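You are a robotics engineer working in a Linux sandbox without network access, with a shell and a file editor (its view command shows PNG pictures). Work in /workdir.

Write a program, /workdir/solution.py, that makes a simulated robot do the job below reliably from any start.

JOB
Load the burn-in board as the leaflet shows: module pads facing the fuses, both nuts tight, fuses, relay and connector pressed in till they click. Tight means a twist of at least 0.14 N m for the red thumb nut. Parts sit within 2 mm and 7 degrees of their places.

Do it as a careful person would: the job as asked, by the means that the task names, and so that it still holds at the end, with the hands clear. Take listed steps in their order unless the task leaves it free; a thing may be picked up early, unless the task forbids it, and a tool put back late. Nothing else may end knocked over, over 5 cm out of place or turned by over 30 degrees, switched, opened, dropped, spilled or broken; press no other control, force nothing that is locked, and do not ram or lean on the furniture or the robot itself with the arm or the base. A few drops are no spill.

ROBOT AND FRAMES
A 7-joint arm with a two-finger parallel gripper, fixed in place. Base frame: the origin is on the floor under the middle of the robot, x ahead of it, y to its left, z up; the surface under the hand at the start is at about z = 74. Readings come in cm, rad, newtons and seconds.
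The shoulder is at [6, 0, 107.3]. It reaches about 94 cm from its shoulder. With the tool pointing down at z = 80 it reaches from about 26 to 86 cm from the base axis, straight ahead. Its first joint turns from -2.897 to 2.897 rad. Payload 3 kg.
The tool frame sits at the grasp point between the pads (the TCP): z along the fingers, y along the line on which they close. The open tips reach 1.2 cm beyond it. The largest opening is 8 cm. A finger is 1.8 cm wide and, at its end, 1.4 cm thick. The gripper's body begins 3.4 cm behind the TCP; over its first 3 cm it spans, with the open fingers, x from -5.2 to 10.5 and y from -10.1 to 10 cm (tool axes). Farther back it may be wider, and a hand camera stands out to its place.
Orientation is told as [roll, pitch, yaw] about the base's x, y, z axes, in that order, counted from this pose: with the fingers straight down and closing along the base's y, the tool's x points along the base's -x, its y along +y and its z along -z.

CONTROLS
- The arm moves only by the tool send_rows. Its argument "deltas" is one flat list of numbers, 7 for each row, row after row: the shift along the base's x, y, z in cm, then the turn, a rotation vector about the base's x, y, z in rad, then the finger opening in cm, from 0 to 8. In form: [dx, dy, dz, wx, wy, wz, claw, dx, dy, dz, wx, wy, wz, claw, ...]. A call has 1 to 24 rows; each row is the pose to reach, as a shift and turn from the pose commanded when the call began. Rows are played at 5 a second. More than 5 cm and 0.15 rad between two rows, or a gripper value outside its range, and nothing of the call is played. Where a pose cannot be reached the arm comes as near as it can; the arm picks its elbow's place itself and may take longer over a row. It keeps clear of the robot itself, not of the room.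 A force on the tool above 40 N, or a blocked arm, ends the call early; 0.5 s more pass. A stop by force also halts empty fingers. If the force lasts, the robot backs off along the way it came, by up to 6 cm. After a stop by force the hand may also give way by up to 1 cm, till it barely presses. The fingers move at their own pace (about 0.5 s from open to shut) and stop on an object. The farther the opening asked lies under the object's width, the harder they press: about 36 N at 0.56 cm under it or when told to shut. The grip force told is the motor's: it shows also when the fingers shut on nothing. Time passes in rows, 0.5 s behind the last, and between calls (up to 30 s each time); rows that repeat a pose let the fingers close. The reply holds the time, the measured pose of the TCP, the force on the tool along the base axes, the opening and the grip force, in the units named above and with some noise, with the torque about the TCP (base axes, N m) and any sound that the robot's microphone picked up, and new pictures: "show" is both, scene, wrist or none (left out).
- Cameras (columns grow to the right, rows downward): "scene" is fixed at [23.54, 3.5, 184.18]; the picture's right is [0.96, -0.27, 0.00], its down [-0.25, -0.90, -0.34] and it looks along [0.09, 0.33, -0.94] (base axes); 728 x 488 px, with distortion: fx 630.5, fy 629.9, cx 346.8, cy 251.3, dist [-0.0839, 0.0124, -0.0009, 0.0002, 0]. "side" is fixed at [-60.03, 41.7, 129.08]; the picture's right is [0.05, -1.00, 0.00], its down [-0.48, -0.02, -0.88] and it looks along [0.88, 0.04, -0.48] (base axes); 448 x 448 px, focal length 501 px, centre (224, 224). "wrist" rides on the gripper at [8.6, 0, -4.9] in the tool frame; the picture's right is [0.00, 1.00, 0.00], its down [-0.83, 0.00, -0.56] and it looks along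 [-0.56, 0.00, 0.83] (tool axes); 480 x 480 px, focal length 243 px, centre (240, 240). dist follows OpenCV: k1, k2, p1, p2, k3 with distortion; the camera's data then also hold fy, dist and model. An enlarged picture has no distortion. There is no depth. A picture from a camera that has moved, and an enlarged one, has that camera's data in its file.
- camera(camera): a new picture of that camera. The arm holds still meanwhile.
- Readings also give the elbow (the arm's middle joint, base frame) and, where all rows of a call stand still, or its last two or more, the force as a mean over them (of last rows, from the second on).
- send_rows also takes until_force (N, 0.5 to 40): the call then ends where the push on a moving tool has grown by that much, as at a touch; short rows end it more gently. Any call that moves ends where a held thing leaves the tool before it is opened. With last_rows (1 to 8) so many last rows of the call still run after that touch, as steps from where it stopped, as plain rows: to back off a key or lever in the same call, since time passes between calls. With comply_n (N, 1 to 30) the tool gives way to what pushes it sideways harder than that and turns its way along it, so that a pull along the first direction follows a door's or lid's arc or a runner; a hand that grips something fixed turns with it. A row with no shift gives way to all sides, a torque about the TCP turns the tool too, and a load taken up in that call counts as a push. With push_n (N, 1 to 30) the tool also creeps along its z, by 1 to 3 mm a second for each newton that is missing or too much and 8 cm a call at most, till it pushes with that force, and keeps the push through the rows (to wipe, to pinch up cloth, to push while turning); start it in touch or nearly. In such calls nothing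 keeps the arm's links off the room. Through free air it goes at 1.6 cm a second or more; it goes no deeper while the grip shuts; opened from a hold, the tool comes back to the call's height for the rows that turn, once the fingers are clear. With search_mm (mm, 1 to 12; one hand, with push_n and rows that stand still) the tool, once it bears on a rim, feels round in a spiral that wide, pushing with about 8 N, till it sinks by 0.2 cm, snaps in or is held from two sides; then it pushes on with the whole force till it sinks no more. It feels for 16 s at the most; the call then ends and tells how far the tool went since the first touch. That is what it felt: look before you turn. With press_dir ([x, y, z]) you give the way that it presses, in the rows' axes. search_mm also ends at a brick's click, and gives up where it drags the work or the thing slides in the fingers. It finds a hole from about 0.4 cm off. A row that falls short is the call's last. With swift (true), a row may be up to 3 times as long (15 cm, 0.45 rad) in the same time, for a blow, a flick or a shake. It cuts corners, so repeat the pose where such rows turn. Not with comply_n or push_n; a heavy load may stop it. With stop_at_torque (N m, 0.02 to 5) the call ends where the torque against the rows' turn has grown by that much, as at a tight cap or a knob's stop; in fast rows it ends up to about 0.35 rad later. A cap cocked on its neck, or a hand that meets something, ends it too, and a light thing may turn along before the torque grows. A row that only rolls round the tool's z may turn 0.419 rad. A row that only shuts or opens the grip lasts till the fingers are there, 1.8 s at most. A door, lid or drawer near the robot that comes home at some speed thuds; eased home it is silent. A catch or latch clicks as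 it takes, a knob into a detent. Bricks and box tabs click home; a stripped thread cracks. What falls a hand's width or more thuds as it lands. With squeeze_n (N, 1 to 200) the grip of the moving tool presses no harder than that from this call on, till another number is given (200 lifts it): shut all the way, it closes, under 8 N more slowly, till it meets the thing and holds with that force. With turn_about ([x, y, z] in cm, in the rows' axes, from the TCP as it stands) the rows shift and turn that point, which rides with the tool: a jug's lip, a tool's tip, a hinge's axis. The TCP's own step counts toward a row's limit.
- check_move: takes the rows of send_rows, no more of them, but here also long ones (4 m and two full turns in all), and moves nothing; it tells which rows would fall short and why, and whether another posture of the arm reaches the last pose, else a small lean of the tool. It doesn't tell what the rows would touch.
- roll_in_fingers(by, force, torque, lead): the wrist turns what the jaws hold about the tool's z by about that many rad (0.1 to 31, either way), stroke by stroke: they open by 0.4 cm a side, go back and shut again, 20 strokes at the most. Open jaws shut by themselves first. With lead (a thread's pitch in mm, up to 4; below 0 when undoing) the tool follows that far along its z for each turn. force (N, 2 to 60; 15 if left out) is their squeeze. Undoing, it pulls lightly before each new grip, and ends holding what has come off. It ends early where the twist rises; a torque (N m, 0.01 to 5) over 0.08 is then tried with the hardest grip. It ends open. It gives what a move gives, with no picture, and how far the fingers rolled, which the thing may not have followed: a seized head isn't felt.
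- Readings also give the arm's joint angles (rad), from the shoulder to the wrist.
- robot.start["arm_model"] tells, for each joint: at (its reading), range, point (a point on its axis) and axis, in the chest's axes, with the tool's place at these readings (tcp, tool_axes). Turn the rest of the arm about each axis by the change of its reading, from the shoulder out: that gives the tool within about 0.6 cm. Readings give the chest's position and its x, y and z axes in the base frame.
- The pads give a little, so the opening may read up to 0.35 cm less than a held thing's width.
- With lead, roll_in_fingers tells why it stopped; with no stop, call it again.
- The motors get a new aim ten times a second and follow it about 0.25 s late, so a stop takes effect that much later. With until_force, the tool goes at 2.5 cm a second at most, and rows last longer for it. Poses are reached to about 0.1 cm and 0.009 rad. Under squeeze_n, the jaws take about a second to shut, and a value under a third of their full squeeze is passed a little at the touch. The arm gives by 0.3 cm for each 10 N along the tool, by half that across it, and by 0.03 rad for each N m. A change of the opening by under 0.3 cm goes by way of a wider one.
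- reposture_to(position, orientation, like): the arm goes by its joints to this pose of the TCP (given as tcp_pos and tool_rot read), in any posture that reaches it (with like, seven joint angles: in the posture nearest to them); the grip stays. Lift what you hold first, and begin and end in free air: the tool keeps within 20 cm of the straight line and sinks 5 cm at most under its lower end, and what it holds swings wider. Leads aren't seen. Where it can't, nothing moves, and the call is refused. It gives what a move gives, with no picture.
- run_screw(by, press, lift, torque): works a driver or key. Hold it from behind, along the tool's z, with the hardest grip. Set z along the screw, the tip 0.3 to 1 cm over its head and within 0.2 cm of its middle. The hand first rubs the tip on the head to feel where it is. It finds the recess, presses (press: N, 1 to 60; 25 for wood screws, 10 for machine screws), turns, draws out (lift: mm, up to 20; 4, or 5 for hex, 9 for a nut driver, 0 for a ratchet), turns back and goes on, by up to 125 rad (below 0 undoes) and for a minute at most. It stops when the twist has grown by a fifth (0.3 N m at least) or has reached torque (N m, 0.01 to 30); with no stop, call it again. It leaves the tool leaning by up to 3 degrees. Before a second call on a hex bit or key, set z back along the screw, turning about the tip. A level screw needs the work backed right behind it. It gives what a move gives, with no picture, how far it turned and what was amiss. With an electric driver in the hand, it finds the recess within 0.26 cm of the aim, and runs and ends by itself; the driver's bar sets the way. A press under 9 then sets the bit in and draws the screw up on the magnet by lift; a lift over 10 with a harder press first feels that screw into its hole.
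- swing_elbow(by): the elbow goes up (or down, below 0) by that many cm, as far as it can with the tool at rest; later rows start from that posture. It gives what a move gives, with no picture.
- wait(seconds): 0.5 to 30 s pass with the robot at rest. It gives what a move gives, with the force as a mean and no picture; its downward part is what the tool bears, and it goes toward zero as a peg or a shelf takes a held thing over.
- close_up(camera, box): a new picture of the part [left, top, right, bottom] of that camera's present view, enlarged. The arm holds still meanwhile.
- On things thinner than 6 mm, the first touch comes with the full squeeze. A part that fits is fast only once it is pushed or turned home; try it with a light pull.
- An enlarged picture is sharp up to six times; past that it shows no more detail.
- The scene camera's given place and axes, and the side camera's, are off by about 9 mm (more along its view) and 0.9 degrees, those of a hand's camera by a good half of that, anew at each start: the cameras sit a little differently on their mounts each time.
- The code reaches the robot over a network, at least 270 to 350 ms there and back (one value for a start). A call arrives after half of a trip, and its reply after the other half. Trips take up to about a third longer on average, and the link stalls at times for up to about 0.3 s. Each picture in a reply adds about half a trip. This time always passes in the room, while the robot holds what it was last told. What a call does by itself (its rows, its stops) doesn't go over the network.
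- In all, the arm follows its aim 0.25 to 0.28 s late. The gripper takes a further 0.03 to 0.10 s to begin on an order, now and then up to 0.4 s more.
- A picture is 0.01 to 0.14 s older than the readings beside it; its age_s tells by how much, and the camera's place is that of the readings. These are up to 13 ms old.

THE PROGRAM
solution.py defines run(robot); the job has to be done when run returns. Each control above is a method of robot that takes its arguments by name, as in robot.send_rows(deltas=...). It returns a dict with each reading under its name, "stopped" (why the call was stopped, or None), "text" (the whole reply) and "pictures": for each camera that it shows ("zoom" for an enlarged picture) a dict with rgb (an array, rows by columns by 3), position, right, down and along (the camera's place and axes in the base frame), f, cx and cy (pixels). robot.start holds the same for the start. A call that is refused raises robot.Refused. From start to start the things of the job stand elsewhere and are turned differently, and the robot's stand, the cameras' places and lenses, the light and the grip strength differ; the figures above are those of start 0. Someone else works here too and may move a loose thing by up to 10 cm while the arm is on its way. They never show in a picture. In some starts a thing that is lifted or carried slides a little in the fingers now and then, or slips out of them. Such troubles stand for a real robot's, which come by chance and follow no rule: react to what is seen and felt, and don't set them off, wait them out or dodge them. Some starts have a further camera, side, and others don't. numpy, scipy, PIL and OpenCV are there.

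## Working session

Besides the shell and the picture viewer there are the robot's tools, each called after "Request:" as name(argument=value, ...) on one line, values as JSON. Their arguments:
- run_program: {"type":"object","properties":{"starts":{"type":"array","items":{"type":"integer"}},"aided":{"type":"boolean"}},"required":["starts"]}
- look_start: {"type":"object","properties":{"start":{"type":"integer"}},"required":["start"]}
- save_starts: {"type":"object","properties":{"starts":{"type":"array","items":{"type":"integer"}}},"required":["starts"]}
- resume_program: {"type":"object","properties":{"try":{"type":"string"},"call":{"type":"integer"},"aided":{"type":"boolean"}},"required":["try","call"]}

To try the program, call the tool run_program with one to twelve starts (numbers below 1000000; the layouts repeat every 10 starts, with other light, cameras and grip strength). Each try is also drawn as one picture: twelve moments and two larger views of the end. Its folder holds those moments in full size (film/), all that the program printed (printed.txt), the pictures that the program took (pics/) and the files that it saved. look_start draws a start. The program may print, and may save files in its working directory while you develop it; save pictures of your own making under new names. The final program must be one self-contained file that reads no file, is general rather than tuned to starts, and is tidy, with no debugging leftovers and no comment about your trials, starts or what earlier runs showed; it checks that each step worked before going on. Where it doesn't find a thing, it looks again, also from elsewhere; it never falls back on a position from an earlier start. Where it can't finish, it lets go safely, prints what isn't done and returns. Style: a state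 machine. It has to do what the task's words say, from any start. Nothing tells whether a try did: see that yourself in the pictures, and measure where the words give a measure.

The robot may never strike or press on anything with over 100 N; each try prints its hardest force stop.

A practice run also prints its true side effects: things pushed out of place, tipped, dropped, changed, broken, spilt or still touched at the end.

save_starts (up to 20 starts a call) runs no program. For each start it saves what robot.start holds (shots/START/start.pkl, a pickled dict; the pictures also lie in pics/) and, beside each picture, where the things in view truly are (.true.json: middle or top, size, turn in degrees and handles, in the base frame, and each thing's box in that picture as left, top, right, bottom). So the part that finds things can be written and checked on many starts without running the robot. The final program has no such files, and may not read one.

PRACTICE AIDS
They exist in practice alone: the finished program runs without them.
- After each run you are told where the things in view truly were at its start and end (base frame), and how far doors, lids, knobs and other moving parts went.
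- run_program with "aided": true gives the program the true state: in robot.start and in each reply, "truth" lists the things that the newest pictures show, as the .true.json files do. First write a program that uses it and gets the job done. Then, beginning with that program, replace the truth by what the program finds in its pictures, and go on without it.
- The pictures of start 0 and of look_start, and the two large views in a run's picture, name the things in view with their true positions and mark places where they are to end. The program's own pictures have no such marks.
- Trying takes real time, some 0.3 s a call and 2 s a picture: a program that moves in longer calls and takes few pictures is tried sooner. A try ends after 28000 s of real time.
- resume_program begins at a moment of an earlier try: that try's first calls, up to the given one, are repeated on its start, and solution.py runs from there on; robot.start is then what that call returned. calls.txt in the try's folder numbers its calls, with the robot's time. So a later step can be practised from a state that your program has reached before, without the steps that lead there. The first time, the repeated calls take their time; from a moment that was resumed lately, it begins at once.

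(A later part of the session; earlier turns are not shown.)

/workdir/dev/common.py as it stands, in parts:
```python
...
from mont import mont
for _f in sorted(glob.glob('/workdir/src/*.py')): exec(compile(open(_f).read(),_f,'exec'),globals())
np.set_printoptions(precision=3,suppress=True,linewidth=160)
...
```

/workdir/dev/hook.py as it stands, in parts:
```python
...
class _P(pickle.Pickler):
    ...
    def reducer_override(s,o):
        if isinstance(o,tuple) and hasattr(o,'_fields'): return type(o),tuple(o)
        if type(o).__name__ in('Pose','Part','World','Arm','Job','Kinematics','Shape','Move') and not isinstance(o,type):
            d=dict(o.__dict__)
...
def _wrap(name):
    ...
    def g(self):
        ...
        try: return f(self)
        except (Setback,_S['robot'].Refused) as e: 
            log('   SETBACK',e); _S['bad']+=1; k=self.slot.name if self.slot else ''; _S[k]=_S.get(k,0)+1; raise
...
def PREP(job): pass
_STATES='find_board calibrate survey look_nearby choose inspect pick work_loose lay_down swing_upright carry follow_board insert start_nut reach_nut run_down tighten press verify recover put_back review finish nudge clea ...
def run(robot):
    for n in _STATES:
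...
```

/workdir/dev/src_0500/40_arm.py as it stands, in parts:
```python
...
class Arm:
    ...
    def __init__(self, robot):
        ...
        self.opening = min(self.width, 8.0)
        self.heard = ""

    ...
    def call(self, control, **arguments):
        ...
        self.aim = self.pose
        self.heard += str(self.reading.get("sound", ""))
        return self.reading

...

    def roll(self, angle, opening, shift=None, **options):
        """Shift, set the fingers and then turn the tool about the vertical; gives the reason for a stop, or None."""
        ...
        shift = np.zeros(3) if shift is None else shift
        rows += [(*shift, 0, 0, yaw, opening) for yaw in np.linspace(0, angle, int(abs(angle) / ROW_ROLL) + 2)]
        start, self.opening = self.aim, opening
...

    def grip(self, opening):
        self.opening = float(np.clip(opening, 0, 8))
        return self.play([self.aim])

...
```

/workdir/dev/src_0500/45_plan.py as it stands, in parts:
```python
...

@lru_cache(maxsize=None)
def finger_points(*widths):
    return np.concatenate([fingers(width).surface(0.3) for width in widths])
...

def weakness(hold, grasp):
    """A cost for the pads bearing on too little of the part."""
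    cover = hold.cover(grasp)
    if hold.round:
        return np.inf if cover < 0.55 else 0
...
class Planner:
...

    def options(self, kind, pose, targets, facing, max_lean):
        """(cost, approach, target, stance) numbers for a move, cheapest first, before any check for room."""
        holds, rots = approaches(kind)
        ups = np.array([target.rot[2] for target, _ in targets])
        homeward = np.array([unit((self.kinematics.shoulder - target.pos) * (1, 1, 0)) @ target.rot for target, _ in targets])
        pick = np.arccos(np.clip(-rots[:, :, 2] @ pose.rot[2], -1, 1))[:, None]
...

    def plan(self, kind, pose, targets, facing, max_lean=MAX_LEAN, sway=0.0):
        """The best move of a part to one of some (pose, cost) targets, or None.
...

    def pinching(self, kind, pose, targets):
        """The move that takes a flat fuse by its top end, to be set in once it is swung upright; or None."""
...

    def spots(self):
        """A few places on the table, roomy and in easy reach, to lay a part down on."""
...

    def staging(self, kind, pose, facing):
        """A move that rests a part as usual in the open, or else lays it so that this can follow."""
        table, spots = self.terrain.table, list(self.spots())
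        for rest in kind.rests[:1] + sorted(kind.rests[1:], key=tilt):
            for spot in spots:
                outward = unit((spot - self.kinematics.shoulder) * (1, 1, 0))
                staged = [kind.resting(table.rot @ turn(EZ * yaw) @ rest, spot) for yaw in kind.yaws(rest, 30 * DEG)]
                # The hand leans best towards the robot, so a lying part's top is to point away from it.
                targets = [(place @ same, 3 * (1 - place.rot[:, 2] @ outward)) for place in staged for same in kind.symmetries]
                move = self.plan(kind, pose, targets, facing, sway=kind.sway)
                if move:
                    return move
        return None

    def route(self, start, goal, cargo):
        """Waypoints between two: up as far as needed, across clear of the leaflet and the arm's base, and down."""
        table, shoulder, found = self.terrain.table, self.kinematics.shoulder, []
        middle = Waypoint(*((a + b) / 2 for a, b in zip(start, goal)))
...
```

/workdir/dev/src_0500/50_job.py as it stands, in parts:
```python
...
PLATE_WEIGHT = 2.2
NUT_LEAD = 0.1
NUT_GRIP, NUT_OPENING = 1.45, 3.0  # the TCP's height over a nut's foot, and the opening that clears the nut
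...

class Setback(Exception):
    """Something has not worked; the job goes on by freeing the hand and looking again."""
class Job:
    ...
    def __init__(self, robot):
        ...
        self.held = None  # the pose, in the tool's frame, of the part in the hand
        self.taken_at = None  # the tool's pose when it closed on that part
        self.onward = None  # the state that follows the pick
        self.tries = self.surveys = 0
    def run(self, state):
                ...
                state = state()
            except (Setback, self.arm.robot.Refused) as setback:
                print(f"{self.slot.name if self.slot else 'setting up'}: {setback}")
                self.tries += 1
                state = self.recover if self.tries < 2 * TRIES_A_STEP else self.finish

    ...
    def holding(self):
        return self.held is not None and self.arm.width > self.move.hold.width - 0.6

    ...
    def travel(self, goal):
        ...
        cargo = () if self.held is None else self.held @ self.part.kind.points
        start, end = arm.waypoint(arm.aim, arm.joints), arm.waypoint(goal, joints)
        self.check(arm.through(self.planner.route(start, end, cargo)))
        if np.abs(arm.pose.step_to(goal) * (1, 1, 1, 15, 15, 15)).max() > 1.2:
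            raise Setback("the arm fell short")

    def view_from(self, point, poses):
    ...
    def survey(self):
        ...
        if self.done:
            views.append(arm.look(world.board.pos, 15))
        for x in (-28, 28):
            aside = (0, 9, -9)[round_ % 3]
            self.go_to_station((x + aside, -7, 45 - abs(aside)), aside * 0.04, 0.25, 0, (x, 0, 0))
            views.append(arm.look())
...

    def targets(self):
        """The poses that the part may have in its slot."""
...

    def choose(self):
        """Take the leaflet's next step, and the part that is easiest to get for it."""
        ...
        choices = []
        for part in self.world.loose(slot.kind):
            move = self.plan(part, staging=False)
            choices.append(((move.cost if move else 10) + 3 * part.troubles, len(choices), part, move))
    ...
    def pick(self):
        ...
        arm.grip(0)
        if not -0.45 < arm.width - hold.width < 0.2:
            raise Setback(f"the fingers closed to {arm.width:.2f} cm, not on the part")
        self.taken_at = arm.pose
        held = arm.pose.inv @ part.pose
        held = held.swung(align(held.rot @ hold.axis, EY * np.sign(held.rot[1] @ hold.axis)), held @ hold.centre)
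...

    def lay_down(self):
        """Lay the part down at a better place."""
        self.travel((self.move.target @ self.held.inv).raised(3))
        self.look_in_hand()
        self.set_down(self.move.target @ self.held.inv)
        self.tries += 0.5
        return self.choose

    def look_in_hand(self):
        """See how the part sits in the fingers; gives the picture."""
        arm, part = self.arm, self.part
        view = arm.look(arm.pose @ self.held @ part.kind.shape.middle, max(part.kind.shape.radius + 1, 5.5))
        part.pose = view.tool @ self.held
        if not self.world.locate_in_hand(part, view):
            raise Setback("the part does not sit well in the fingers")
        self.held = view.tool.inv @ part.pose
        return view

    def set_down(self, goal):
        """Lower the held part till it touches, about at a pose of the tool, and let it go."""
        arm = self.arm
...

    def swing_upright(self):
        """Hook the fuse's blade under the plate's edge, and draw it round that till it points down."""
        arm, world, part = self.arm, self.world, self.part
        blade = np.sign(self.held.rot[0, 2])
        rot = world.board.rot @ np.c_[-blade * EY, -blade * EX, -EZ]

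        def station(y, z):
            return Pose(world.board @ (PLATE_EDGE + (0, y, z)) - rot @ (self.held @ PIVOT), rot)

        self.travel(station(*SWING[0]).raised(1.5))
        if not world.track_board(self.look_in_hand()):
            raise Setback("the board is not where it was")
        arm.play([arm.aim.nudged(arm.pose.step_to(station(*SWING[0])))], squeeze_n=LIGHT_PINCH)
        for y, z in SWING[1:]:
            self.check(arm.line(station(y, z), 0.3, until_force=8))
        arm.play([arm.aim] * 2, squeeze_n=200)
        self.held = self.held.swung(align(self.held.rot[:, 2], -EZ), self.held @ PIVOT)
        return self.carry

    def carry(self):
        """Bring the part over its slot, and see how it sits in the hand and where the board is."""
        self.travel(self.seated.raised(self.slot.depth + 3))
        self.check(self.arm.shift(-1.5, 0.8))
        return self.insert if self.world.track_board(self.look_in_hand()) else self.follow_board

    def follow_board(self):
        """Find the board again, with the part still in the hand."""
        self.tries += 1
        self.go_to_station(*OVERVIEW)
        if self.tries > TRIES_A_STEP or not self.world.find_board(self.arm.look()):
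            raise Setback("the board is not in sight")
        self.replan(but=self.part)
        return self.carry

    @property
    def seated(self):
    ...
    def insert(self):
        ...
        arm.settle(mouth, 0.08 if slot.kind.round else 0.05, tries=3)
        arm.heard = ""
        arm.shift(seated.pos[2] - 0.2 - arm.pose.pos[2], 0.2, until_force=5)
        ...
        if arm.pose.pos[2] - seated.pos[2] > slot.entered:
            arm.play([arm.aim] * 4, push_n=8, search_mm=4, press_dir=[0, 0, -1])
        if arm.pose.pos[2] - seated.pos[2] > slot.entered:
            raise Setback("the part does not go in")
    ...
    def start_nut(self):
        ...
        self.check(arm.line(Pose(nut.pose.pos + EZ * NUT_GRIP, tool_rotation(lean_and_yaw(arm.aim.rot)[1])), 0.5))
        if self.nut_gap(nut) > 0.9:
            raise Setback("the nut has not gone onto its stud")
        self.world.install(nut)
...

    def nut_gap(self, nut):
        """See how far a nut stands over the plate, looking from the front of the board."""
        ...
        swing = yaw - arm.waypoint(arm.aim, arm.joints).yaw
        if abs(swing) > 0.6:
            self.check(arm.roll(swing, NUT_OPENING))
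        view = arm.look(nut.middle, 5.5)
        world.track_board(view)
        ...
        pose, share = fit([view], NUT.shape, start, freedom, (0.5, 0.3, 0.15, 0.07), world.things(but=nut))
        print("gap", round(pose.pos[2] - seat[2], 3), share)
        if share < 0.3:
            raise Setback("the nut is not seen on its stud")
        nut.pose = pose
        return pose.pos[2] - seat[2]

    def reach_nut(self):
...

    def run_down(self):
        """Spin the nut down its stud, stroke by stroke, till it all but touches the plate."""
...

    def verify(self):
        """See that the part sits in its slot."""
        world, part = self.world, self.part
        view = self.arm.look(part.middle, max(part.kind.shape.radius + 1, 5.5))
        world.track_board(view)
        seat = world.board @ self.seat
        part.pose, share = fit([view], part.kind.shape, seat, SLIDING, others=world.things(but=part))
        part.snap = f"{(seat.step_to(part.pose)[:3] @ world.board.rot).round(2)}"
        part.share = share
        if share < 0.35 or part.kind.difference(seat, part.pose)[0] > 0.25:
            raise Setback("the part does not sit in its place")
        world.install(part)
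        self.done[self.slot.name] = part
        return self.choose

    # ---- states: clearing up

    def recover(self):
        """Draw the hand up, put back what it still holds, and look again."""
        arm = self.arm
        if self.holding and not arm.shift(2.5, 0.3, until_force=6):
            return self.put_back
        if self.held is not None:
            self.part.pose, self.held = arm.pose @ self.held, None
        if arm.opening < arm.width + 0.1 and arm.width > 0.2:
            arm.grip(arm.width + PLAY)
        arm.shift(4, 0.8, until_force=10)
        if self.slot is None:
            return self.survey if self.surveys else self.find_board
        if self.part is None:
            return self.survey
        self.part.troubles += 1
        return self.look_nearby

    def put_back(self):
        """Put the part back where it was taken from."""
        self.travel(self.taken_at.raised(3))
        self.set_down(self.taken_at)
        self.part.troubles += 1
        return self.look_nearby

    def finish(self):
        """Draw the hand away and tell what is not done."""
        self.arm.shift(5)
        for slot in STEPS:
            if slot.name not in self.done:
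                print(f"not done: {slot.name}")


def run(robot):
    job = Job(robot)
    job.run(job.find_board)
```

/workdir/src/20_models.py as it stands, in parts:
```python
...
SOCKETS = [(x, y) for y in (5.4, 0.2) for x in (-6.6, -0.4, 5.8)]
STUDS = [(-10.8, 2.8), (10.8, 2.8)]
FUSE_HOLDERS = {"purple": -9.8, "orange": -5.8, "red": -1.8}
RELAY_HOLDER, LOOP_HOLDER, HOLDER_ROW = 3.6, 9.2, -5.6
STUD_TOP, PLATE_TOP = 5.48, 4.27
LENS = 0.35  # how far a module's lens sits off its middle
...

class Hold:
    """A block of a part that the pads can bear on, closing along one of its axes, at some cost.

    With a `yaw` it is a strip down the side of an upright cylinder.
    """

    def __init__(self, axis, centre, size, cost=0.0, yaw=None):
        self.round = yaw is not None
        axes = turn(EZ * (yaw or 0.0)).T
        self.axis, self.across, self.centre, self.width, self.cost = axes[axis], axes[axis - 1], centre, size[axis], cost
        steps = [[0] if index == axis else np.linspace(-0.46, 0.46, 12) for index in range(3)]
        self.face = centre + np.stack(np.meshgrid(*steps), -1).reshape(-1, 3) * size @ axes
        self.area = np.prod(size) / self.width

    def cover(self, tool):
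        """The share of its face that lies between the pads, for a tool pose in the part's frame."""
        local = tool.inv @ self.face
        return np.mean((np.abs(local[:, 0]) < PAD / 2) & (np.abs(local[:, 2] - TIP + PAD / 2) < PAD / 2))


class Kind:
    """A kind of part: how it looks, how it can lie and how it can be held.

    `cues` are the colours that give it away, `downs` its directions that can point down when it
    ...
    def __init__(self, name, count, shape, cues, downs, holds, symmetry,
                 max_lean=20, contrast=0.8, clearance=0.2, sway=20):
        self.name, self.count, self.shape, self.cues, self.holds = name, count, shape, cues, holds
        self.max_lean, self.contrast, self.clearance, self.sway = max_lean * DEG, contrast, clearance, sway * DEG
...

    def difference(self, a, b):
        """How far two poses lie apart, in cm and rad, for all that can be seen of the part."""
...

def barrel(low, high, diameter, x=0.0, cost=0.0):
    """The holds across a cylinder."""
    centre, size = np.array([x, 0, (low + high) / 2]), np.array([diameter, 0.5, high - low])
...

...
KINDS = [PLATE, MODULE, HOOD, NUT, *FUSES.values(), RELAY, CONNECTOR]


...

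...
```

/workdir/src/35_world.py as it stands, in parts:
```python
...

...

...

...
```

```bash
cd /workdir; cat > dev/ed.py <<'E'
def sub(f,a,b,n=1):
    f='/workdir/src/'+f; s=open(f).read(); assert s.count(a)>=1,(f,a); open(f,'w').write(s.replace(a,b,n))
def between(f,a,b,new):
    f='/workdir/src/'+f; s=open(f).read(); i=s.index(a); j=s.index(b,i) if b else len(s); open(f,'w').write(s[:i]+new+s[j:])
G,M,V,W,A,P,J='10_geometry.py 20_models.py 30_vision.py 35_world.py 40_arm.py 45_plan.py 50_job.py'.split()
E
cd dev; python3 - <<'E'
from ed import *
sub(W,"if share > 0.5 + 0.5 * part.kind.contrast * (len(guesses) > 3) and strain < 4:","if share > 0.5 and strain < 4:")
sub(M,'''KINDS = [PLATE, MODULE, HOOD, NUT, *FUSES.values(), RELAY, CONNECTOR]
''','''KINDS = [PLATE, MODULE, HOOD, NUT, *FUSES.values(), RELAY, CONNECTOR]
COVERED_BOARD = Shape(*BOARD.pieces, *[
    piece._replace(y=piece.y + STUD_ROW, low=piece.low + PLATE_FOOT, high=piece.high + PLATE_FOOT)
    for piece in PLATE.shape.pieces])
''')
sub(M,'STUDS = [(-10.8, 2.8), (10.8, 2.8)]','STUD_ROW = 2.8\nSTUDS = [(-10.8, STUD_ROW), (10.8, STUD_ROW)]')
sub(M,'STUD_TOP, PLATE_TOP = 5.48, 4.27','PLATE_FOOT, PLATE_TOP, STUD_TOP = 3.77, 4.27, 5.48')
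sub(M,'Pose((0, 2.8, 3.77)), STUD_TOP - 3.77','Pose((0, STUD_ROW, PLATE_FOOT)), STUD_TOP - PLATE_FOOT')
sub(M,'np.array([-3.15, -1.1, 3.77])','np.array([-3.15, -1.1, PLATE_FOOT])')
sub(W,'''        others = [(part.kind.shape, start @ self.board.inv @ part.pose if part.installed else part.pose)
                  for part in self.parts]
        board, share = fit([view], BOARD, start, SLIDING, (0.5, 0.3, 0.15, 0.1, 0.07), others)
''','''        covers = [part for part in self.parts if part.installed and part.kind is PLATE]
        others = [(part.kind.shape, start @ self.board.inv @ part.pose if part.installed else part.pose)
                  for part in self.parts if part not in covers]
        shape = COVERED_BOARD if covers else BOARD
        board, share = fit([view], shape, start, SLIDING, (0.5, 0.3, 0.15, 0.1, 0.07), others, (1, 1, 0.01))
''')
E
cat > v7.py <<'E'
from st import *
ims=[]
for run in ('019','020'):
  for e,j,v in pics(run,['start_nut','run_down','reach_nut']):
    W=j.world; nut=j.part if e[3]=='start_nut' else j.done[j.slot.nut]; B0=W.board; ok=W.track_board(v)
    seat = min((W.board @ (x, y, PLATE_TOP) for x, y in STUDS), key=lambda seat: np.linalg.norm(seat - nut.middle))
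    start = Pose(np.r_[seat[:2], max(nut.pose.pos[2], seat[2])], W.board.rot)
    freedom = np.array([FREE[2], np.r_[v.tool.rot[:, 1], 0, 0, 0]])
    pose, share = fit([v], NUT.shape, start, freedom, (0.5, 0.3, 0.15, 0.07), W.things(but=nut))
    print(run,e[1],e[3],j.slot.name,'tcp z',round((W.board.inv@v.tool).pos[2],1),'board',round(W.share,2),((W.board.pos-W.table.pos)@W.board.rot)[:2].round(2),round(heading(W.board.rot[:,0])/DEG,2),'gap',round(pose.pos[2]-seat[2],3),round(share,2))
    if e[1] in(366,385,390,409,436,444,452) and run=='020': ims.append(draw(v,[(COVERED_BOARD,W.board)]))
if ims: cv2.imwrite('/workdir/pics/a.png',np.hstack([cv2.resize(i,(400,400)) for i in ims[:3]])[...,::-1])
E
python3 v7.py
```

```text
Traceback (most recent call last):
  File "/workdir/dev/v7.py", line 5, in <module>
    W=j.world; nut=j.part if e[3]=='start_nut' else j.done[j.slot.nut]; B0=W.board; ok=W.track_board(v)
                                                           ^^^^^^^^^^
AttributeError: 'Slot' object has no attribute 'nut'
```

```bash
cd /workdir/dev; sed -i "s/for run in ('019','020')/for run in ('020',)/" v7.py; python3 v7.py
```

```text
020 327 start_nut nut 1 tcp z 6.2 board 0.77 [-0.04 -0.03] -89.71 gap 0.544 0.77
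020 343 run_down running nut 1 down tcp z 5.8 board 0.67 [ 0.   -0.09] -89.62 gap 0.005 0.8
020 347 run_down running nut 1 down tcp z 5.7 board 0.68 [ 0.01 -0.1 ] -89.59 gap -0.04 0.8
020 366 start_nut nut 2 tcp z 6.3 board 0.74 [ 0.01 -0.06] -89.79 gap 0.519 0.86
020 382 run_down running nut 2 down tcp z 5.8 board 0.72 [ 0.05 -0.23] -89.9 gap -0.015 0.89
020 386 run_down running nut 2 down tcp z 5.7 board 0.67 [-0.01 -0.19] -90.21 gap -0.047 0.8
020 390 run_down running nut 2 down tcp z 5.9 board 0.59 [-0.   -0.21] -90.08 gap -0.041 0.8
020 409 reach_nut running nut 2 down tcp z 8.6 board 0.71 [ 0.05 -0.22] -90.1 gap -0.061 0.96
020 418 run_down running nut 2 down tcp z 5.8 board 0.79 [ 0.03 -0.16] -90.28 gap -0.024 0.79
020 437 reach_nut running nut 2 down tcp z 8.4 board 0.6 [ 0.   -0.25] -89.98 gap -0.068 0.88
020 445 reach_nut tightening nut 1 tcp z 8.1 board 0.6 [ 0.02 -0.24] -90.23 gap -0.048 0.94
020 453 reach_nut tightening nut 2 tcp z 8.2 board 0.63 [ 0.01 -0.2 ] -90.19 gap -0.057 0.9
020 460 run_down tightening nut 2 tcp z 5.7 board 0.77 [-0.01 -0.28] -90.19 gap -0.046 0.81
020 464 run_down tightening nut 2 tcp z 5.8 board 0.76 [-0.08 -0.3 ] -90.04 gap -0.038 0.81
020 483 reach_nut tightening nut 2 tcp z 8.4 board 0.6 [-0.07 -0.27] -90.21 gap -0.063 0.89
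020 508 reach_nut tightening nut 2 tcp z 8.4 board 0.62 [ 0.01 -0.32] -90.45 gap -0.065 0.93
```

```bash
cd /workdir/dev; cat > v8.py <<'E'
from st import *
run='019'
for e,j,v in pics(run):
    if e[3] in('survey','calibrate','find_board','inspect','carry','look_nearby') or not j.world: continue
    W=j.world; c=[p for p in W.parts if p.kind is NUT and (W.board.inv@p.middle)[2]>4]
    if not c: continue
    nut=min(c,key=lambda p:np.linalg.norm(p.middle-v.tool.pos)); ok=W.track_board(v)
    seat = min((W.board @ (x, y, PLATE_TOP) for x, y in STUDS), key=lambda seat: np.linalg.norm(seat - nut.middle))
    start = Pose(np.r_[seat[:2], max(nut.pose.pos[2], seat[2])], W.board.rot)
    freedom = np.array([FREE[2], np.r_[v.tool.rot[:, 1], 0, 0, 0]])
    pose, share = fit([v], NUT.shape, start, freedom, (0.5, 0.3, 0.15, 0.07), W.things(but=nut))
    print(run,e[1],e[3],'tcp',(W.board.inv@v.tool).pos.round(1),'board',round(W.share,2),'gap',round(pose.pos[2]-seat[2],3),round(share,2), W.board.pos[2].round(3))
E
python3 v8.py; grep -n "gap\|roll_in" ../runs/019*/log.txt | cut -c1-220; grep -n "mount" ../runs/0{16,18,19,20}*/log.txt | cut -c1-230 | awk -F: '!s[$1]++'; dev_l=1; sed -n '/== start_nut @32/,/== inspect/p' ../runs/020*/log.txt | grep -E "SAT|stop_at|gap" | cut -c1-150
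```

```text
019 423 run_down tcp [-10.8   2.6   6.4] board 0.68 gap 0.582 0.8 75.469
019 445 run_down tcp [-10.7   2.8   6. ] board 0.68 gap 0.193 0.83 75.469
019 456 run_down tcp [-10.8   2.8   5.8] board 0.78 gap 0.011 0.84 75.469
019 458 verify tcp [-10.9   2.8  10.4] board 0.73 gap -0.011 0.97 75.469
019 479 run_down tcp [10.8  2.8  6.3] board 0.75 gap 0.573 0.86 75.469
019 497 run_down tcp [10.9  2.9  6. ] board 0.72 gap 0.197 0.89 75.469
606:   > gap 0.629 0.8571428571428571
629:   > gap 0.207 0.8
641:   > gap 0.028 0.7163120567375887
676:   > gap 0.574 0.8616352201257862
695:   > gap 0.188 0.25625
../runs/016_start27/log.txt:37:   missing ['relay'] mount [-0.0983 -0.1884 -0.5645  0.0062  0.0054 -0.0112] board [53.02 18.01 75.46] -89.96 bias [-0.049 -0.012 -0.006]
../runs/018_start28/log.txt:37:   missing [] mount [-0.274   0.2316  0.0345  0.0008  0.0024  0.0005] board [38.98 36.09 75.47] -44.92 bias [-0.02  -0.036  0.007]
../runs/019_start38/log.txt:37:   missing ['hood'] mount [ 0.4982 -0.1544  0.803   0.0014 -0.001  -0.0079] board [38.95 36.   75.47] -44.76 bias [-0.007 -0.054 -0.02 ]
../runs/020_start26/log.txt:37:   missing [] mount [ 0.4622  0.1906  0.199  -0.0008 -0.0077  0.0039] board [53.09 18.02 75.45] -89.77 bias [-0.015  0.026 -0.004]
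   > gap 0.667 0.8402366863905325
   329 t585 r15 [-0.01, -0.13, -0.01] yaw -5.1 {'stop_at_torque': 0.12} -> [-10.77, 2.89, 6.21] F [2.6, 2.4, -0.4] w 2.09 Tz 0.02 q7 1.477  
   331 t592 r15 [-0.01, -0.01, -0.06] yaw -5.1 {'stop_at_torque': 0.12} -> [-10.78, 2.89, 6.19] F [0.8, 0.9, 0.2] w 2.07 Tz 0.04 q7 1.653  
   333 t600 r15 [0.01, -0.04, -0.09] yaw -5.1 {'stop_at_torque': 0.12} -> [-10.84, 2.79, 6.13] F [0.8, 1.3, 0.0] w 2.09 Tz 0.0 q7 1.696  
   335 t608 r15 [0.0, 0.1, -0.02] yaw -5.1 {'stop_at_torque': 0.12} -> [-10.8, 2.87, 6.05] F [-2.9, -3.4, 0.5] w 2.12 Tz 0.0 q7 1.676  
   337 t616 r15 [0.05, 0.05, -0.04] yaw -5.1 {'stop_at_torque': 0.12} -> [-10.78, 2.87, 5.98] F [1.4, 0.3, -0.3] w 2.09 Tz -0.05 q7 1.688  
   339 t624 r15 [0.02, -0.04, -0.14] yaw -5.1 {'stop_at_torque': 0.12} -> [-10.79, 2.86, 6.03] F [2.5, 2.3, -0.6] w 2.07 Tz -0.01 q7 1.689  
   341 t632 r15 [-0.02, -0.02, -0.12] yaw -5.1 {'stop_at_torque': 0.12} -> [-10.78, 2.82, 5.77] F [1.7, 1.2, 0.0] w 2.1 Tz 0.02 q7 1.686  
   > gap 0.071 0.8245614035087719
   345 t641 r9 [-0.03, -0.03, -0.04] yaw -2.6 {'stop_at_torque': 0.12} -> [-10.76, 2.83, 5.78] F [-0.0, -0.3, 0.4] w 2.11 Tz 0.02 q7 -0.651  
   > gap 0.01 0.7862068965517242
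```

```bash
cd /workdir/dev; python3 - <<'E'
from ed import *
# ---- models
between(M,'class Hold:','class Kind:','''class Hold:
    """A block of a part that the pads can bear on, closing along one of its axes, at some cost.

    With `axes` of its own it is a mere strip: down the side of a cylinder, or from corner to corner.
    `give` is how far the fingers may close beyond its width.
    """

    def __init__(self, axis, centre, size, cost=0.0, axes=None, give=0.45):
        self.strip = axes is not None
        axes = axes.T if self.strip else np.eye(3)
        self.axis, self.across, self.centre, self.width = axes[axis], axes[axis - 1], centre, size[axis]
        self.cost, self.give = cost, give
        steps = [[0] if index == axis else np.linspace(-0.46, 0.46, 12) for index in range(3)]
        self.face = centre + np.stack(np.meshgrid(*steps), -1).reshape(-1, 3) * size @ axes
        self.area = np.prod(size) / self.width

    def cover(self, tool):
        """The share of its face that lies between the pads, for a tool pose in the part's frame."""
        local = tool.inv @ self.face
        return np.mean((np.abs(local[:, 0]) < PAD / 2) & (np.abs(local[:, 2] - TIP + PAD / 2) < PAD / 2))


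''')
sub(M,"return [Hold(0, centre, size, cost, yaw) for yaw in np.arange(0, 180, 30) * DEG]","return [Hold(0, centre, size, cost, turn(EZ * yaw)) for yaw in np.arange(0, 180, 30) * DEG]")
sub(M,"def barrel(low, high, diameter, x=0.0, cost=0.0):","def barrel(low, high, diameter):")
sub(M,"np.array([x, 0, (low + high) / 2]), np.array([diameter, 0.5, high - low])","EZ * (low + high) / 2, np.array([diameter, 0.5, high - low])")
sub(M,"Hold(0, centre, size, cost, turn(EZ * yaw))","Hold(0, centre, size, axes=turn(EZ * yaw))")
sub(M,"self.name, self.count, self.shape, self.cues, self.holds = name, count, shape, cues, holds","self.name, self.count, self.shape, self.cues, self.holds = name, count, shape, cues, tuple(holds)")
sub(M,'''    def difference(self, a, b):''','''    def rough_holds(self, pose):
        """Level holds from corner to corner: good enough to lift the part out of a tight spot."""
        holds, points = [], self.shape.surface(0.15)
        for yaw in np.arange(0, 180, 15) * DEG:
            axes = pose.rot.T @ turn(EZ * yaw)
            local = points @ axes
            ends = [local[side * local[:, 0] > (side * local[:, 0]).max() - 0.1] for side in (-1, 1)]
            size = np.abs(ends[1].mean(0) - ends[0].mean(0))
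            if size[1:].max() < 1.1:
                size = np.array([np.ptp(local[:, 0]), size[1] + 0.1, size[2] + min(np.ptp(end[:, 2]) for end in ends) + 0.05])
                centre = axes @ (ends[0].mean(0) + ends[1].mean(0)) / 2
                holds.append(Hold(0, centre, size, 2 + size[1], axes, give=size[0] / 2))
        return tuple(holds)

    def difference(self, a, b):''')
sub(M,'Twist("running nut 2 down", "nut 2", 0.06)','Twist("running nut 2 down", "nut 2", 0.1)')
sub(M,'Twist("tightening nut 1", "nut 1", 0.2), Twist("tightening nut 2", "nut 2", 0.2)','Twist("tightening nut 1", "nut 1", TIGHT), Twist("tightening nut 2", "nut 2", TIGHT)')
sub(M,'''Twist = namedtuple("Twist", "name nut torque")
''','''Twist = namedtuple("Twist", "name nut torque")
TIGHT = 0.22  # N m, with a margin over the 0.14 that the job asks for
''')
sub(M,"SWING = [(-2.2, 1.0), (-2.2, -0.4), (-1.05, -0.4), (-1.0, 0.3), (-0.75, 1.1), (-0.1, 1.55), (-1.0, 1.6)]",
"SWING = [(-2.2, 1.0), (-2.2, -0.4), (-1.05, -0.4), (-0.95, 0.3), (-0.65, 1.15), (0.1, 1.65), (-1.0, 1.7)]\nSWING_SLIP = np.array([0.3, 0, 0.3])  # about how far the pivot slides between the pads meanwhile")
# ---- planner
between(P,'@lru_cache(maxsize=None)\ndef approaches','def weakness','''@lru_cache(maxsize=32)
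def approaches(holds):
    """All the pairs of a hold and a tool orientation, in the part's frame, that closes on it."""
    pairs = [(hold, turn(hold.axis * angle) @ np.c_[hold.across, closing, np.cross(hold.across, closing)])
             for hold in holds for closing in (hold.axis, -hold.axis) for angle in np.arange(0, 360, 3) * DEG]
    return [hold for hold, _ in pairs], np.array([rot for _, rot in pairs])


''')
sub(P,"if hold.round:","if hold.strip:")
sub(P,'''    def options(self, kind, pose, targets, facing, max_lean):''','''    def options(self, holds, pose, targets, facing, max_lean):''')
sub(P,'''        holds, rots = approaches(kind)
        ups''','''        holds, rots = approaches(holds)
        ups''')
sub(P,"def plan(self, kind, pose, targets, facing, max_lean=MAX_LEAN, sway=0.0):","def plan(self, kind, holds, pose, targets, facing, max_lean=MAX_LEAN, sway=0.0):")
sub(P,'''        holds, rots = approaches(kind)
        best, picks = None, {}
        for cost, approach, number, stance in self.options(kind, pose, targets, facing, max_lean):''','''        options = self.options(holds, pose, targets, facing, max_lean)
        holds, rots = approaches(holds)
        best, picks = None, {}
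        for cost, approach, number, stance in options:''')
between(P,'    def pinching','    def spots','''    def pinching(self, kind, pose, seat):
        """The move that takes a flat fuse by its top end, to be set in once it is swung upright; or None."""
        grasp = min((same @ PINCH for same in kind.symmetries), key=lambda grasp: (pose @ grasp).rot[2, 2])
        tool, hold = pose @ grasp, kind.holds[0]
        if angle_between(tool.rot[:, 2], -EZ) > 0.2 or not self.reaches(tool):
            return None
        if np.linalg.norm(self.backed_off(kind, hold, grasp, pose, 0.2).pos - grasp.pos) > 0.08:
            return None
        swung = align(grasp.rot[:, 2], -EZ) @ grasp.rot
        return Move(grasp, hold, min((seat @ same for same in kind.symmetries),
                                     key=lambda target: target.rot @ swung[:, 0] @ seat.rot[:, 1]), 0)

''')
between(P,'    def staging','    def route','''    def staging(self, kind, pose, facing):
        """A move that rests a part as usual in the open, or else lays it so that this can follow."""
        table, spots = self.terrain.table, list(self.spots())
        holds = kind.holds + (() if kind.round else kind.rough_holds(pose))
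        for rest in kind.rests[:1] + sorted(kind.rests[1:], key=tilt):
            for spot in spots:
                # A lying part is best taken with its top away from the robot, and a fuse the other way round.
                top = unit((spot - self.kinematics.shoulder) * (1, 1, 0)) * (-1 if kind in FUSES.values() else 1)
                staged = [kind.resting(table.rot @ turn(EZ * yaw) @ rest, spot) for yaw in kind.yaws(rest, 30 * DEG)]
                targets = [(place @ same, (1 - place.rot[:, 2] @ top) * (1 if kind in FUSES.values() else 3))
                           for place in staged for same in kind.symmetries]
                move = self.plan(kind, holds, pose, targets, facing, sway=kind.sway)
                if move:
                    return move
        return None

''')
# ---- arm
sub(A,'self.heard += str(self.reading.get("sound", ""))','self.snapped |= any(sound in str(self.reading.get("heard")) for sound in ("snap", "click"))')
sub(A,'self.heard = ""','self.snapped = False  # whether a catch has been heard to take')
sub(A,'''    def roll(self, angle, opening, shift=None, **options):''','''    def roll(self, angle, opening, shift=None, pace=ROW_ROLL, **options):''')
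sub(A,"int(abs(angle) / ROW_ROLL) + 2","int(abs(angle) / pace) + 2")
sub(A,'''    def grip(self, opening):
        self.opening = float(np.clip(opening, 0, 8))
        return self.play([self.aim])''','''    def grip(self, opening, **options):
        self.opening = float(np.clip(opening, 0, 8))
        return self.play([self.aim], **options)

    def bear_down(self, force, **options):
        """Push straight down with a force for a while."""
        return self.play([self.aim] * 5, push_n=force, press_dir=[0, 0, -1], **options)''')
# ---- world
sub(W,'''    def find_fixtures(self, views):''','''    def drop_absent(self, view):
        """Forget the modules and hoods that a view of the open board does not show in their places."""
        if not any(part.installed and part.kind is PLATE for part in self.parts):
            shares = [fit([view], part.kind.shape, part.pose, SLIDING, (0.15, 0.1), self.things(but=part), 0.03)[1]
                      if part.installed else 1 for part in self.parts]
            self.shares = [round(s, 2) for s in shares if s < 1]
            self.parts = [part for part, share in zip(self.parts, shares) if share > 0.3]
            self.ground = self.lay_ground()

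    def find_fixtures(self, views):''')
sub(W,'''    def missing(self, kind):''','''    def on_board(self, part):
        return BOARD.distance((self.board.inv @ part.middle * (1, 1, 0))[None])[0] < 0.3

    def missing(self, kind):''')
E
cat > v9.py <<'E'
from st import *
for run in ('018','019','020','016'):
  prev=None
  for e,j,v in pics(run,['survey']):
    W=j.world
    if prev and prev[0]==e[1]-1 and prev[1] and j.done and not any(p.installed and p.kind is PLATE for p in W.parts):
        P=[p for p in W.parts if p.installed]; keep=list(W.parts); W.drop_absent(v); print(run,e[1],[p.kind.name[0] for p in P],W.shares)
        W.parts=keep
        for s in STEPS[:12]:
            if s.name not in j.done: print('   absent',s.name,fit([v],s.kind.shape,W.board@s.pose,SLIDING,(.15,.1),W.things(),.03)[1])
        # bare board test
    prev=(e[1],v.wide and abs((W.board.inv@v.pose.pos)[0])<3)
W,V=world(3); v=max([v for v in V if v.tag!='cal' and v.shows(v.project(W.board.pos),150)],key=lambda v:v.scale(W.board.pos)); print(v.scale(W.board.pos))
print([round(fit([v],s.kind.shape,W.board@s.pose,SLIDING,(.15,.1),W.things(),.03)[1],2) for s in STEPS[:12]])
E
python3 v9.py
```

```text
018 312 ['h', 'h', 'h', 'm', 'm', 'h', 'm', 'm', 'h', 'm', 'm'] [0.0, 0.35, 0.73, 0.63, 0.22, 0.44, 0.49, 0.76, 0.86, 0.53, 0.62]
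   absent hood 6 0.25
019 147 ['m', 'm', 'm', 'm', 'm'] [0.63, 0.6, 0.57, 0.68, 0.62]
   absent module 6 0.13043478260869565
   absent hood 1 0.0
   absent hood 2 0.0
   absent hood 3 0.35
   absent hood 4 0.14814814814814814
   absent hood 5 0.3076923076923077
   absent hood 6 0.0
019 255 ['m', 'm', 'm', 'm', 'm', 'h', 'h', 'm'] [0.67, 0.66, 0.49, 0.47, 0.7, 0.73, 0.61, 0.57]
   absent hood 3 0.17647058823529413
   absent hood 4 0.2857142857142857
   absent hood 5 0.4666666666666667
   absent hood 6 0.16666666666666666
019 341 ['m', 'm', 'm', 'm', 'm', 'h', 'h', 'm', 'h', 'h', 'h'] [0.64, 0.7, 0.44, 0.59, 0.65, 0.65, 0.58, 0.62, 0.74, 0.81, 0.75]
   absent hood 6 0.35
019 356 ['m', 'm', 'm', 'm', 'm', 'h', 'h', 'm', 'h', 'h', 'h'] [0.57, 0.48, 0.36, 0.46, 0.75, 0.75, 0.7, 0.58, 0.91, 0.71, 0.81]
   absent hood 6 0.15789473684210525
5.495538944049096
[0.17, 0.17, 0.18, 0.0, 0.13, 0.07, 0.0, 0.0, 0.0, 0.0, 0.0, 0.0]
```

```bash
cd /workdir/dev; python3 - <<'E'
from ed import *
between(W,'    def drop_absent','    def find_fixtures','''    def drop_absent(self, view):
        """Forget the modules that a view of the open board does not show in their sockets."""
        if not any(part.installed and part.kind is PLATE for part in self.parts):
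            for part in [part for part in self.parts if part.installed and part.kind is MODULE]:
                if fit([view], MODULE.shape, part.pose, SLIDING, (0.15, 0.1), self.things(but=part), 0.03)[1] < 0.22:
                    self.parts.remove(part)

''')
between(J,'NUT_LEAD = 0.1','class Setback','''# How far a held part is likely to be off, along and about the tool's axes: as a rule, and after a swing.
HELD_SPREAD = np.array([0.08, 0.08, 0.06, 0.005, 0.025, 0.005])
SWUNG_SPREAD = np.array([0.2, 0.06, 0.2, 0.005, 0.15, 0.005])
NUT_LEAD = 0.1 / (2 * np.pi)  # cm for each rad
NUT_GRIP, NUT_OPENING = 1.55, 3.0  # the TCP's height over a nut's foot, and the opening that clears the nut
STROKE_START = -3.4  # the last joint's angle before a stroke on a nut
QUICK_STROKE, SLOW_STROKE = (5.3, ROW_ROLL), (1.5, 0.07)  # the longest turn in one grip, and its turn a row
PRESS_FORCES = (12, 22, 30)
LIGHT_PINCH, FULL_SQUEEZE = 3, 200
TRIES_A_STEP = 10


''')
sub(J,'''            except (Setback, self.arm.robot.Refused) as setback:''','''            except (Setback, self.arm.robot.Refused, ArithmeticError, LookupError, ValueError, cv2.error) as setback:''')
sub(J,"state = self.recover if self.tries < 2 * TRIES_A_STEP else self.finish","state = None if state == self.finish else self.recover if self.tries < 2 * TRIES_A_STEP else self.finish")
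sub(J,"self.arm.width > self.move.hold.width - 0.6","self.arm.width > 0.6 * self.taken_width")
sub(J,"        self.taken_at = None  # the tool's pose when it closed on that part\n","        self.taken_at = self.taken_width = None  # the tool's pose and opening when it closed on that part\n")
sub(J,'''        start, end = arm.waypoint(arm.aim, arm.joints), arm.waypoint(goal, joints)
        self.check(arm.through(self.planner.route(start, end, cargo)))
        if np.abs(arm.pose.step_to(goal) * (1, 1, 1, 15, 15, 15)).max() > 1.2:
            raise Setback("the arm fell short")
''','''        for _ in range(2):
            start, end = arm.waypoint(arm.aim, arm.joints), arm.waypoint(goal, joints)
            self.check(arm.through(self.planner.route(start, end, cargo)))
            if np.abs(arm.pose.step_to(goal) * (1, 1, 1, 15, 15, 15)).max() < 1.2:
                return
        raise Setback("the arm fell short")
''')
sub(J,'''            views.append(arm.look(world.board.pos, 15))
''','''            views.append(arm.look(world.board.pos, 15))
            world.drop_absent(views[-1])
            self.done = {name: part for name, part in self.done.items() if part in world.parts}
''')
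between(J,'    def targets(self):','    def choose(self):','''    def target(self):
        """The pose that the part is to have in its slot."""
        seat = self.world.board @ self.slot.pose
        if self.slot.kind is HOOD:
            module = self.done[self.slot.name.replace("hood", "module")]
            seat = Pose(np.r_[(module.pose @ (LENS, 0, 2))[:2], seat.pos[2]], seat.rot)
        return seat

    def plan(self, part, staging):
        """The best move for a part into the slot, or else, if allowed, to a better place."""
        self.replan(but=part)
        kind, facing = part.kind, self.arm.aim.rot[:, 0]
        targets = [(self.target() @ same, 0) for same in kind.symmetries]
        move, self.onward = self.planner.plan(kind, kind.holds, part.pose, targets, facing, kind.max_lean), self.carry
        if not move and kind in FUSES.values():
            move, self.onward = self.planner.pinching(kind, part.pose, self.target()), self.swing_upright
        if not move and staging:
            move, self.onward = self.planner.staging(kind, part.pose, facing), self.lay_down
        return move

''')
sub(J,'''        for part in self.world.loose(slot.kind):
            move = self.plan(part, staging=False)''','''        parts = self.world.loose(slot.kind)
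        for part in [part for part in parts if self.world.on_board(part) and part.troubles < 3] or parts:
            move = self.plan(part, staging=False)''')
sub(J,"if not -0.45 < arm.width - hold.width < 0.2:","if not -hold.give < arm.width - hold.width < 0.25:")
sub(J,"self.taken_at = arm.pose\n","self.taken_at, self.taken_width = arm.pose, arm.width\n")
between(J,'    def lay_down(self):','    def set_down','''    def lay_down(self):
        """Lay the part down at a better place."""
        self.travel((self.move.target @ self.held.inv).raised(2.5))
        self.set_down(self.move.target @ self.held.inv)
        self.tries += 0.5
        return self.choose

    def look_in_hand(self, guesses=None, spread=HELD_SPREAD):
        """See how the part sits in the fingers, where it may have slid down; gives the picture."""
        arm, part = self.arm, self.part
        down = unit(EZ - arm.pose.rot[2])
        guesses = guesses or [self.held.shifted(down * slide) for slide in (0, 0.3, 0.6, 0.9)]
        view = arm.look(arm.pose @ self.held @ part.kind.shape.middle, max(part.kind.shape.radius + 1, 5.5))
        part.pose = view.tool @ self.held
        if not self.world.locate_in_hand(part, view, [view.tool @ guess for guess in guesses], spread):
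            raise Setback("the part does not sit well in the fingers")
        self.held = view.tool.inv @ part.pose
        return view

''')
between(J,'    def swing_upright(self):','    def carry(self):','''    def swing_upright(self):
        """Hook the fuse's blade under the plate's edge, and draw it round that till it points down."""
        arm, world = self.arm, self.world
        rot = tool_rotation(heading(world.board.rot[:, 1]))

        def station(y, z):
            return Pose(world.board @ (PLATE_EDGE + (0, y, z)) - rot @ (self.held @ PIVOT), rot)

        self.travel(station(*SWING[0]).raised(1.5))
        if not world.track_board(self.look_in_hand()):
            raise Setback("the board is not where it was")
        arm.play([arm.aim.nudged(arm.pose.step_to(station(*SWING[0])))], squeeze_n=LIGHT_PINCH)
        for y, z in SWING[1:]:
            self.check(arm.line(station(y, z), 0.3, until_force=8))
        arm.play([arm.aim] * 2, squeeze_n=FULL_SQUEEZE)
        self.held = self.held.swung(align(self.held.rot[:, 2], -EZ), self.held @ PIVOT).shifted(SWING_SLIP)
        self.check(arm.line(station(-3, 1.8)))
        self.look_in_hand([self.held.swung(turn(EY * lag * DEG), self.held @ PIVOT) for lag in (-8, -25, 8, -40)], SWUNG_SPREAD)
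        if angle_between(self.held.rot[:, 2], -EZ) > 26 * DEG:
            raise Setback("the fuse has not come upright")
        return self.carry

''')
sub(J,'arm.heard = ""','arm.snapped = False')
sub(J,'''            arm.play([arm.aim] * 4, push_n=8, search_mm=4, press_dir=[0, 0, -1])
        if arm.pose.pos[2] - seated.pos[2] > slot.entered:''','''            arm.bear_down(8, search_mm=4)
        if arm.pose.pos[2] - seated.pos[2] > slot.entered and not arm.snapped:''')
between(J,'    def run_down(self):','    def verify(self):','''    def stroke(self, nut, angle, pace, torque):
        """Take a new grip on a nut and turn it; tells whether the twist has risen to the torque."""
        arm = self.arm
        self.check(arm.roll(min(arm.joints[6] - STROKE_START, angle + 0.3), NUT_OPENING))
        astray = nut.pose.pos + EZ * (NUT_GRIP - NUT_LEAD * angle) - arm.pose.pos
        stopped = arm.roll(-angle, 0, shift=0.7 * astray, pace=pace, stop_at_torque=torque)
        if stopped and "torque" in stopped:
            return True
        self.check(stopped)
        nut.pose = nut.pose.raised(-NUT_LEAD * angle)
        return False

    def gap(self, nut):
        return (self.world.board.inv @ nut.pose.pos)[2] - PLATE_TOP

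    def run_down(self):
        """Spin the nut down its stud, by as many turns as it stands over the plate."""
        nut, (longest, pace) = self.done[self.slot.nut], QUICK_STROKE
        for _ in range(3):
            if self.gap(nut) < 0.06:
                return self.tighten if self.slot.torque else self.leave_nut
            angle = self.gap(nut) / NUT_LEAD
            strokes = int(np.ceil(angle / longest))
            bears = any(self.stroke(nut, angle / strokes, pace, 0.12) for _ in range(strokes))
            self.look_at_nut(nut)
            if bears and self.gap(nut) < 0.2:
                return self.leave_nut
        raise Setback("the nut does not run down")

    def tighten(self):
        """Turn the nut on, slowly, till the twist has risen to the step's torque."""
        nut = self.done[self.slot.nut]
        if not any(self.stroke(nut, *SLOW_STROKE, self.slot.torque) for _ in range(10)):
            raise Setback("the nut does not come tight")
        self.arm.grip(NUT_OPENING)
        self.look_at_nut(nut)
        if self.gap(nut) > 0.2:
            raise Setback("the nut has stuck over the plate")
        return self.leave_nut

    def leave_nut(self):
        self.arm.opening = NUT_OPENING
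        self.check(self.arm.play([self.arm.aim.raised(height) for height in (0, 1.2, 3.5)]))
        self.done[self.slot.name] = self.done[self.slot.nut]
        return self.choose

    def press_till_snap(self):
        """Push down, harder and harder, till the part is heard to snap in."""
        arm = self.arm
        for force in PRESS_FORCES:
            if not arm.snapped:
                arm.bear_down(force)
        arm.bear_down(1)

    def press(self):
        """Press the held part home."""
        self.press_till_snap()
        self.let_go()
        return self.verify if self.arm.snapped else self.press_on_top

    def press_on_top(self):
        """Press a part that stands in its holder home with the shut fingers, which cannot cock it."""
        arm, seat = self.arm, self.world.board @ self.seat
        top = (seat @ self.part.kind.points)[:, 2].max()
        touch = Pose(np.r_[seat.pos[:2], top + TIP], tool_rotation(heading(self.world.board.rot[:, 1])))
        arm.grip(0)
        self.check(arm.line(touch.raised(1.5), 1.5))
        arm.settle(touch.raised(1.5), 0.08)
        arm.shift(-1.7, 0.3, until_force=5)
        self.press_till_snap()
        self.check(arm.shift(5, 1.5))
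        arm.grip(NUT_OPENING)
        return self.verify

''')
between(J,'    def verify(self):','    # ---- states: clearing up','''    def verify(self):
        """See that the part sits in its slot; one that has not been heard to snap in has to sit right down."""
        world, part = self.world, self.part
        view = self.arm.look(part.middle, max(part.kind.shape.radius + 1, 5.5))
        world.track_board(view)
        seat = world.board @ self.seat
        part.pose, share = fit([view], part.kind.shape, seat, SLIDING, others=world.things(but=part))
        part.snap = f"{(seat.step_to(part.pose)[:3] @ world.board.rot).round(2)}"
        part.share = share
        leeway = 0.07 if self.slot.clicks and not self.arm.snapped else 0.25
        if share < 0.35 or part.kind.difference(seat, part.pose)[0] > leeway:
            raise Setback("the part does not sit in its place")
        world.install(part)
        self.done[self.slot.name] = part
        return self.choose

''')
sub(J,'''        if self.nut_gap(nut) > 0.9:
''','''        self.look_at_nut(nut)
        if self.gap(nut) > 0.85:
''')
sub(J,"def nut_gap(self, nut):","def look_at_nut(self, nut):")
sub(J,"            self.nut_gap(nut)\n","            self.look_at_nut(nut)\n")
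sub(J,'''        print("gap", round(pose.pos[2] - seat[2], 3), share)
        if share < 0.3:
            raise Setback("the nut is not seen on its stud")
        nut.pose = pose
        return pose.pos[2] - seat[2]
''','''        print("gap", round(pose.pos[2] - seat[2], 3), share)
        if share < 0.3:
            raise Setback("the nut is not seen on its stud")
        nut.pose = Pose(np.r_[seat[:2], pose.pos[2]], start.rot)
''')
sub(J,'''        if abs(swing) > 0.6:
            self.check(arm.roll(swing, NUT_OPENING))
''','''        if abs(swing) > 0.6 or arm.opening < NUT_OPENING:
            self.check(arm.roll(swing, NUT_OPENING))
''')
sub(J,"        self.arm.grip(NUT_OPENING)\n        self.look_at_nut(nut)\n","        self.look_at_nut(nut)\n")
between(J,'    def recover(self):','    def put_back','''    def recover(self):
        """Draw the hand up, put back what it still holds, and look again."""
        arm = self.arm
        arm.play([arm.aim], squeeze_n=FULL_SQUEEZE)
        if self.holding and self.tries < TRIES_A_STEP + 3 and not arm.shift(2.5, 0.3, until_force=6):
            return self.put_back
        self.free_hand()
        if self.slot is None:
            return self.survey if self.surveys else self.find_board
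        if self.part is None:
            return self.follow_board
        self.part.troubles += 1
        return self.look_nearby if self.part.troubles % 3 else self.survey

    def free_hand(self):
        arm = self.arm
        if self.held is not None:
            self.part.pose, self.held = arm.pose @ self.held, None
        if arm.opening < arm.width + 0.1 and arm.width > 0.2:
            arm.grip(arm.width + PLAY)
        arm.shift(4, 0.8, until_force=10)

''')
between(J,'    def follow_board(self):','    @property\n    def seated','''    def follow_board(self):
        """Find the board again, with or without a part in the hand."""
        self.replan(but=self.part)
        self.go_to_station(*OVERVIEW)
        if not self.world.find_board(self.arm.look()):
            raise Setback("the board is not in sight")
        self.replan(but=self.part)
        return self.choose if self.held is None else self.carry

''')
sub(J,'''        return self.insert if self.world.track_board(self.look_in_hand()) else self.follow_board
''','''        if self.world.track_board(self.look_in_hand()):
            return self.insert
        self.tries += 1
        return self.follow_board if self.tries < TRIES_A_STEP else self.put_back
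''')
between(J,'    def finish(self):','def run(robot)','''    def finish(self):
        """Tell what is not done, and draw the hand away."""
        for slot in STEPS:
            if slot.name not in self.done:
                print(f"not done: {slot.name}")
        if self.holding:
            self.arm.shift(-15, 0.5, until_force=4)
        self.free_hand()


''')
E
sed -i "s/'Kinematics','Shape','Move')/'Kinematics','Shape','Move','Hold')/; s/tighten press verify/tighten leave_nut press press_on_top verify/; s/except (Setback,_S\['robot'\].Refused) as e: /except Exception as e:\n            if not isinstance(e,Setback): log(traceback.format_exc())/" hook.py; grep -n -A3 "except Exception as e" hook.py; python3 build.py dev; grep -n "J.plan\|J.targets" *.py | head
```

```text
53:        except Exception as e:
54-            if not isinstance(e,Setback): log(traceback.format_exc())
55-            log('   SETBACK',e); _S['bad']+=1; k=self.slot.name if self.slot else ''; _S[k]=_S.get(k,0)+1; raise
56-        finally:
t14.py:12:            m=J.plan(p,True); direct=J.onward!=J.lay_down
```

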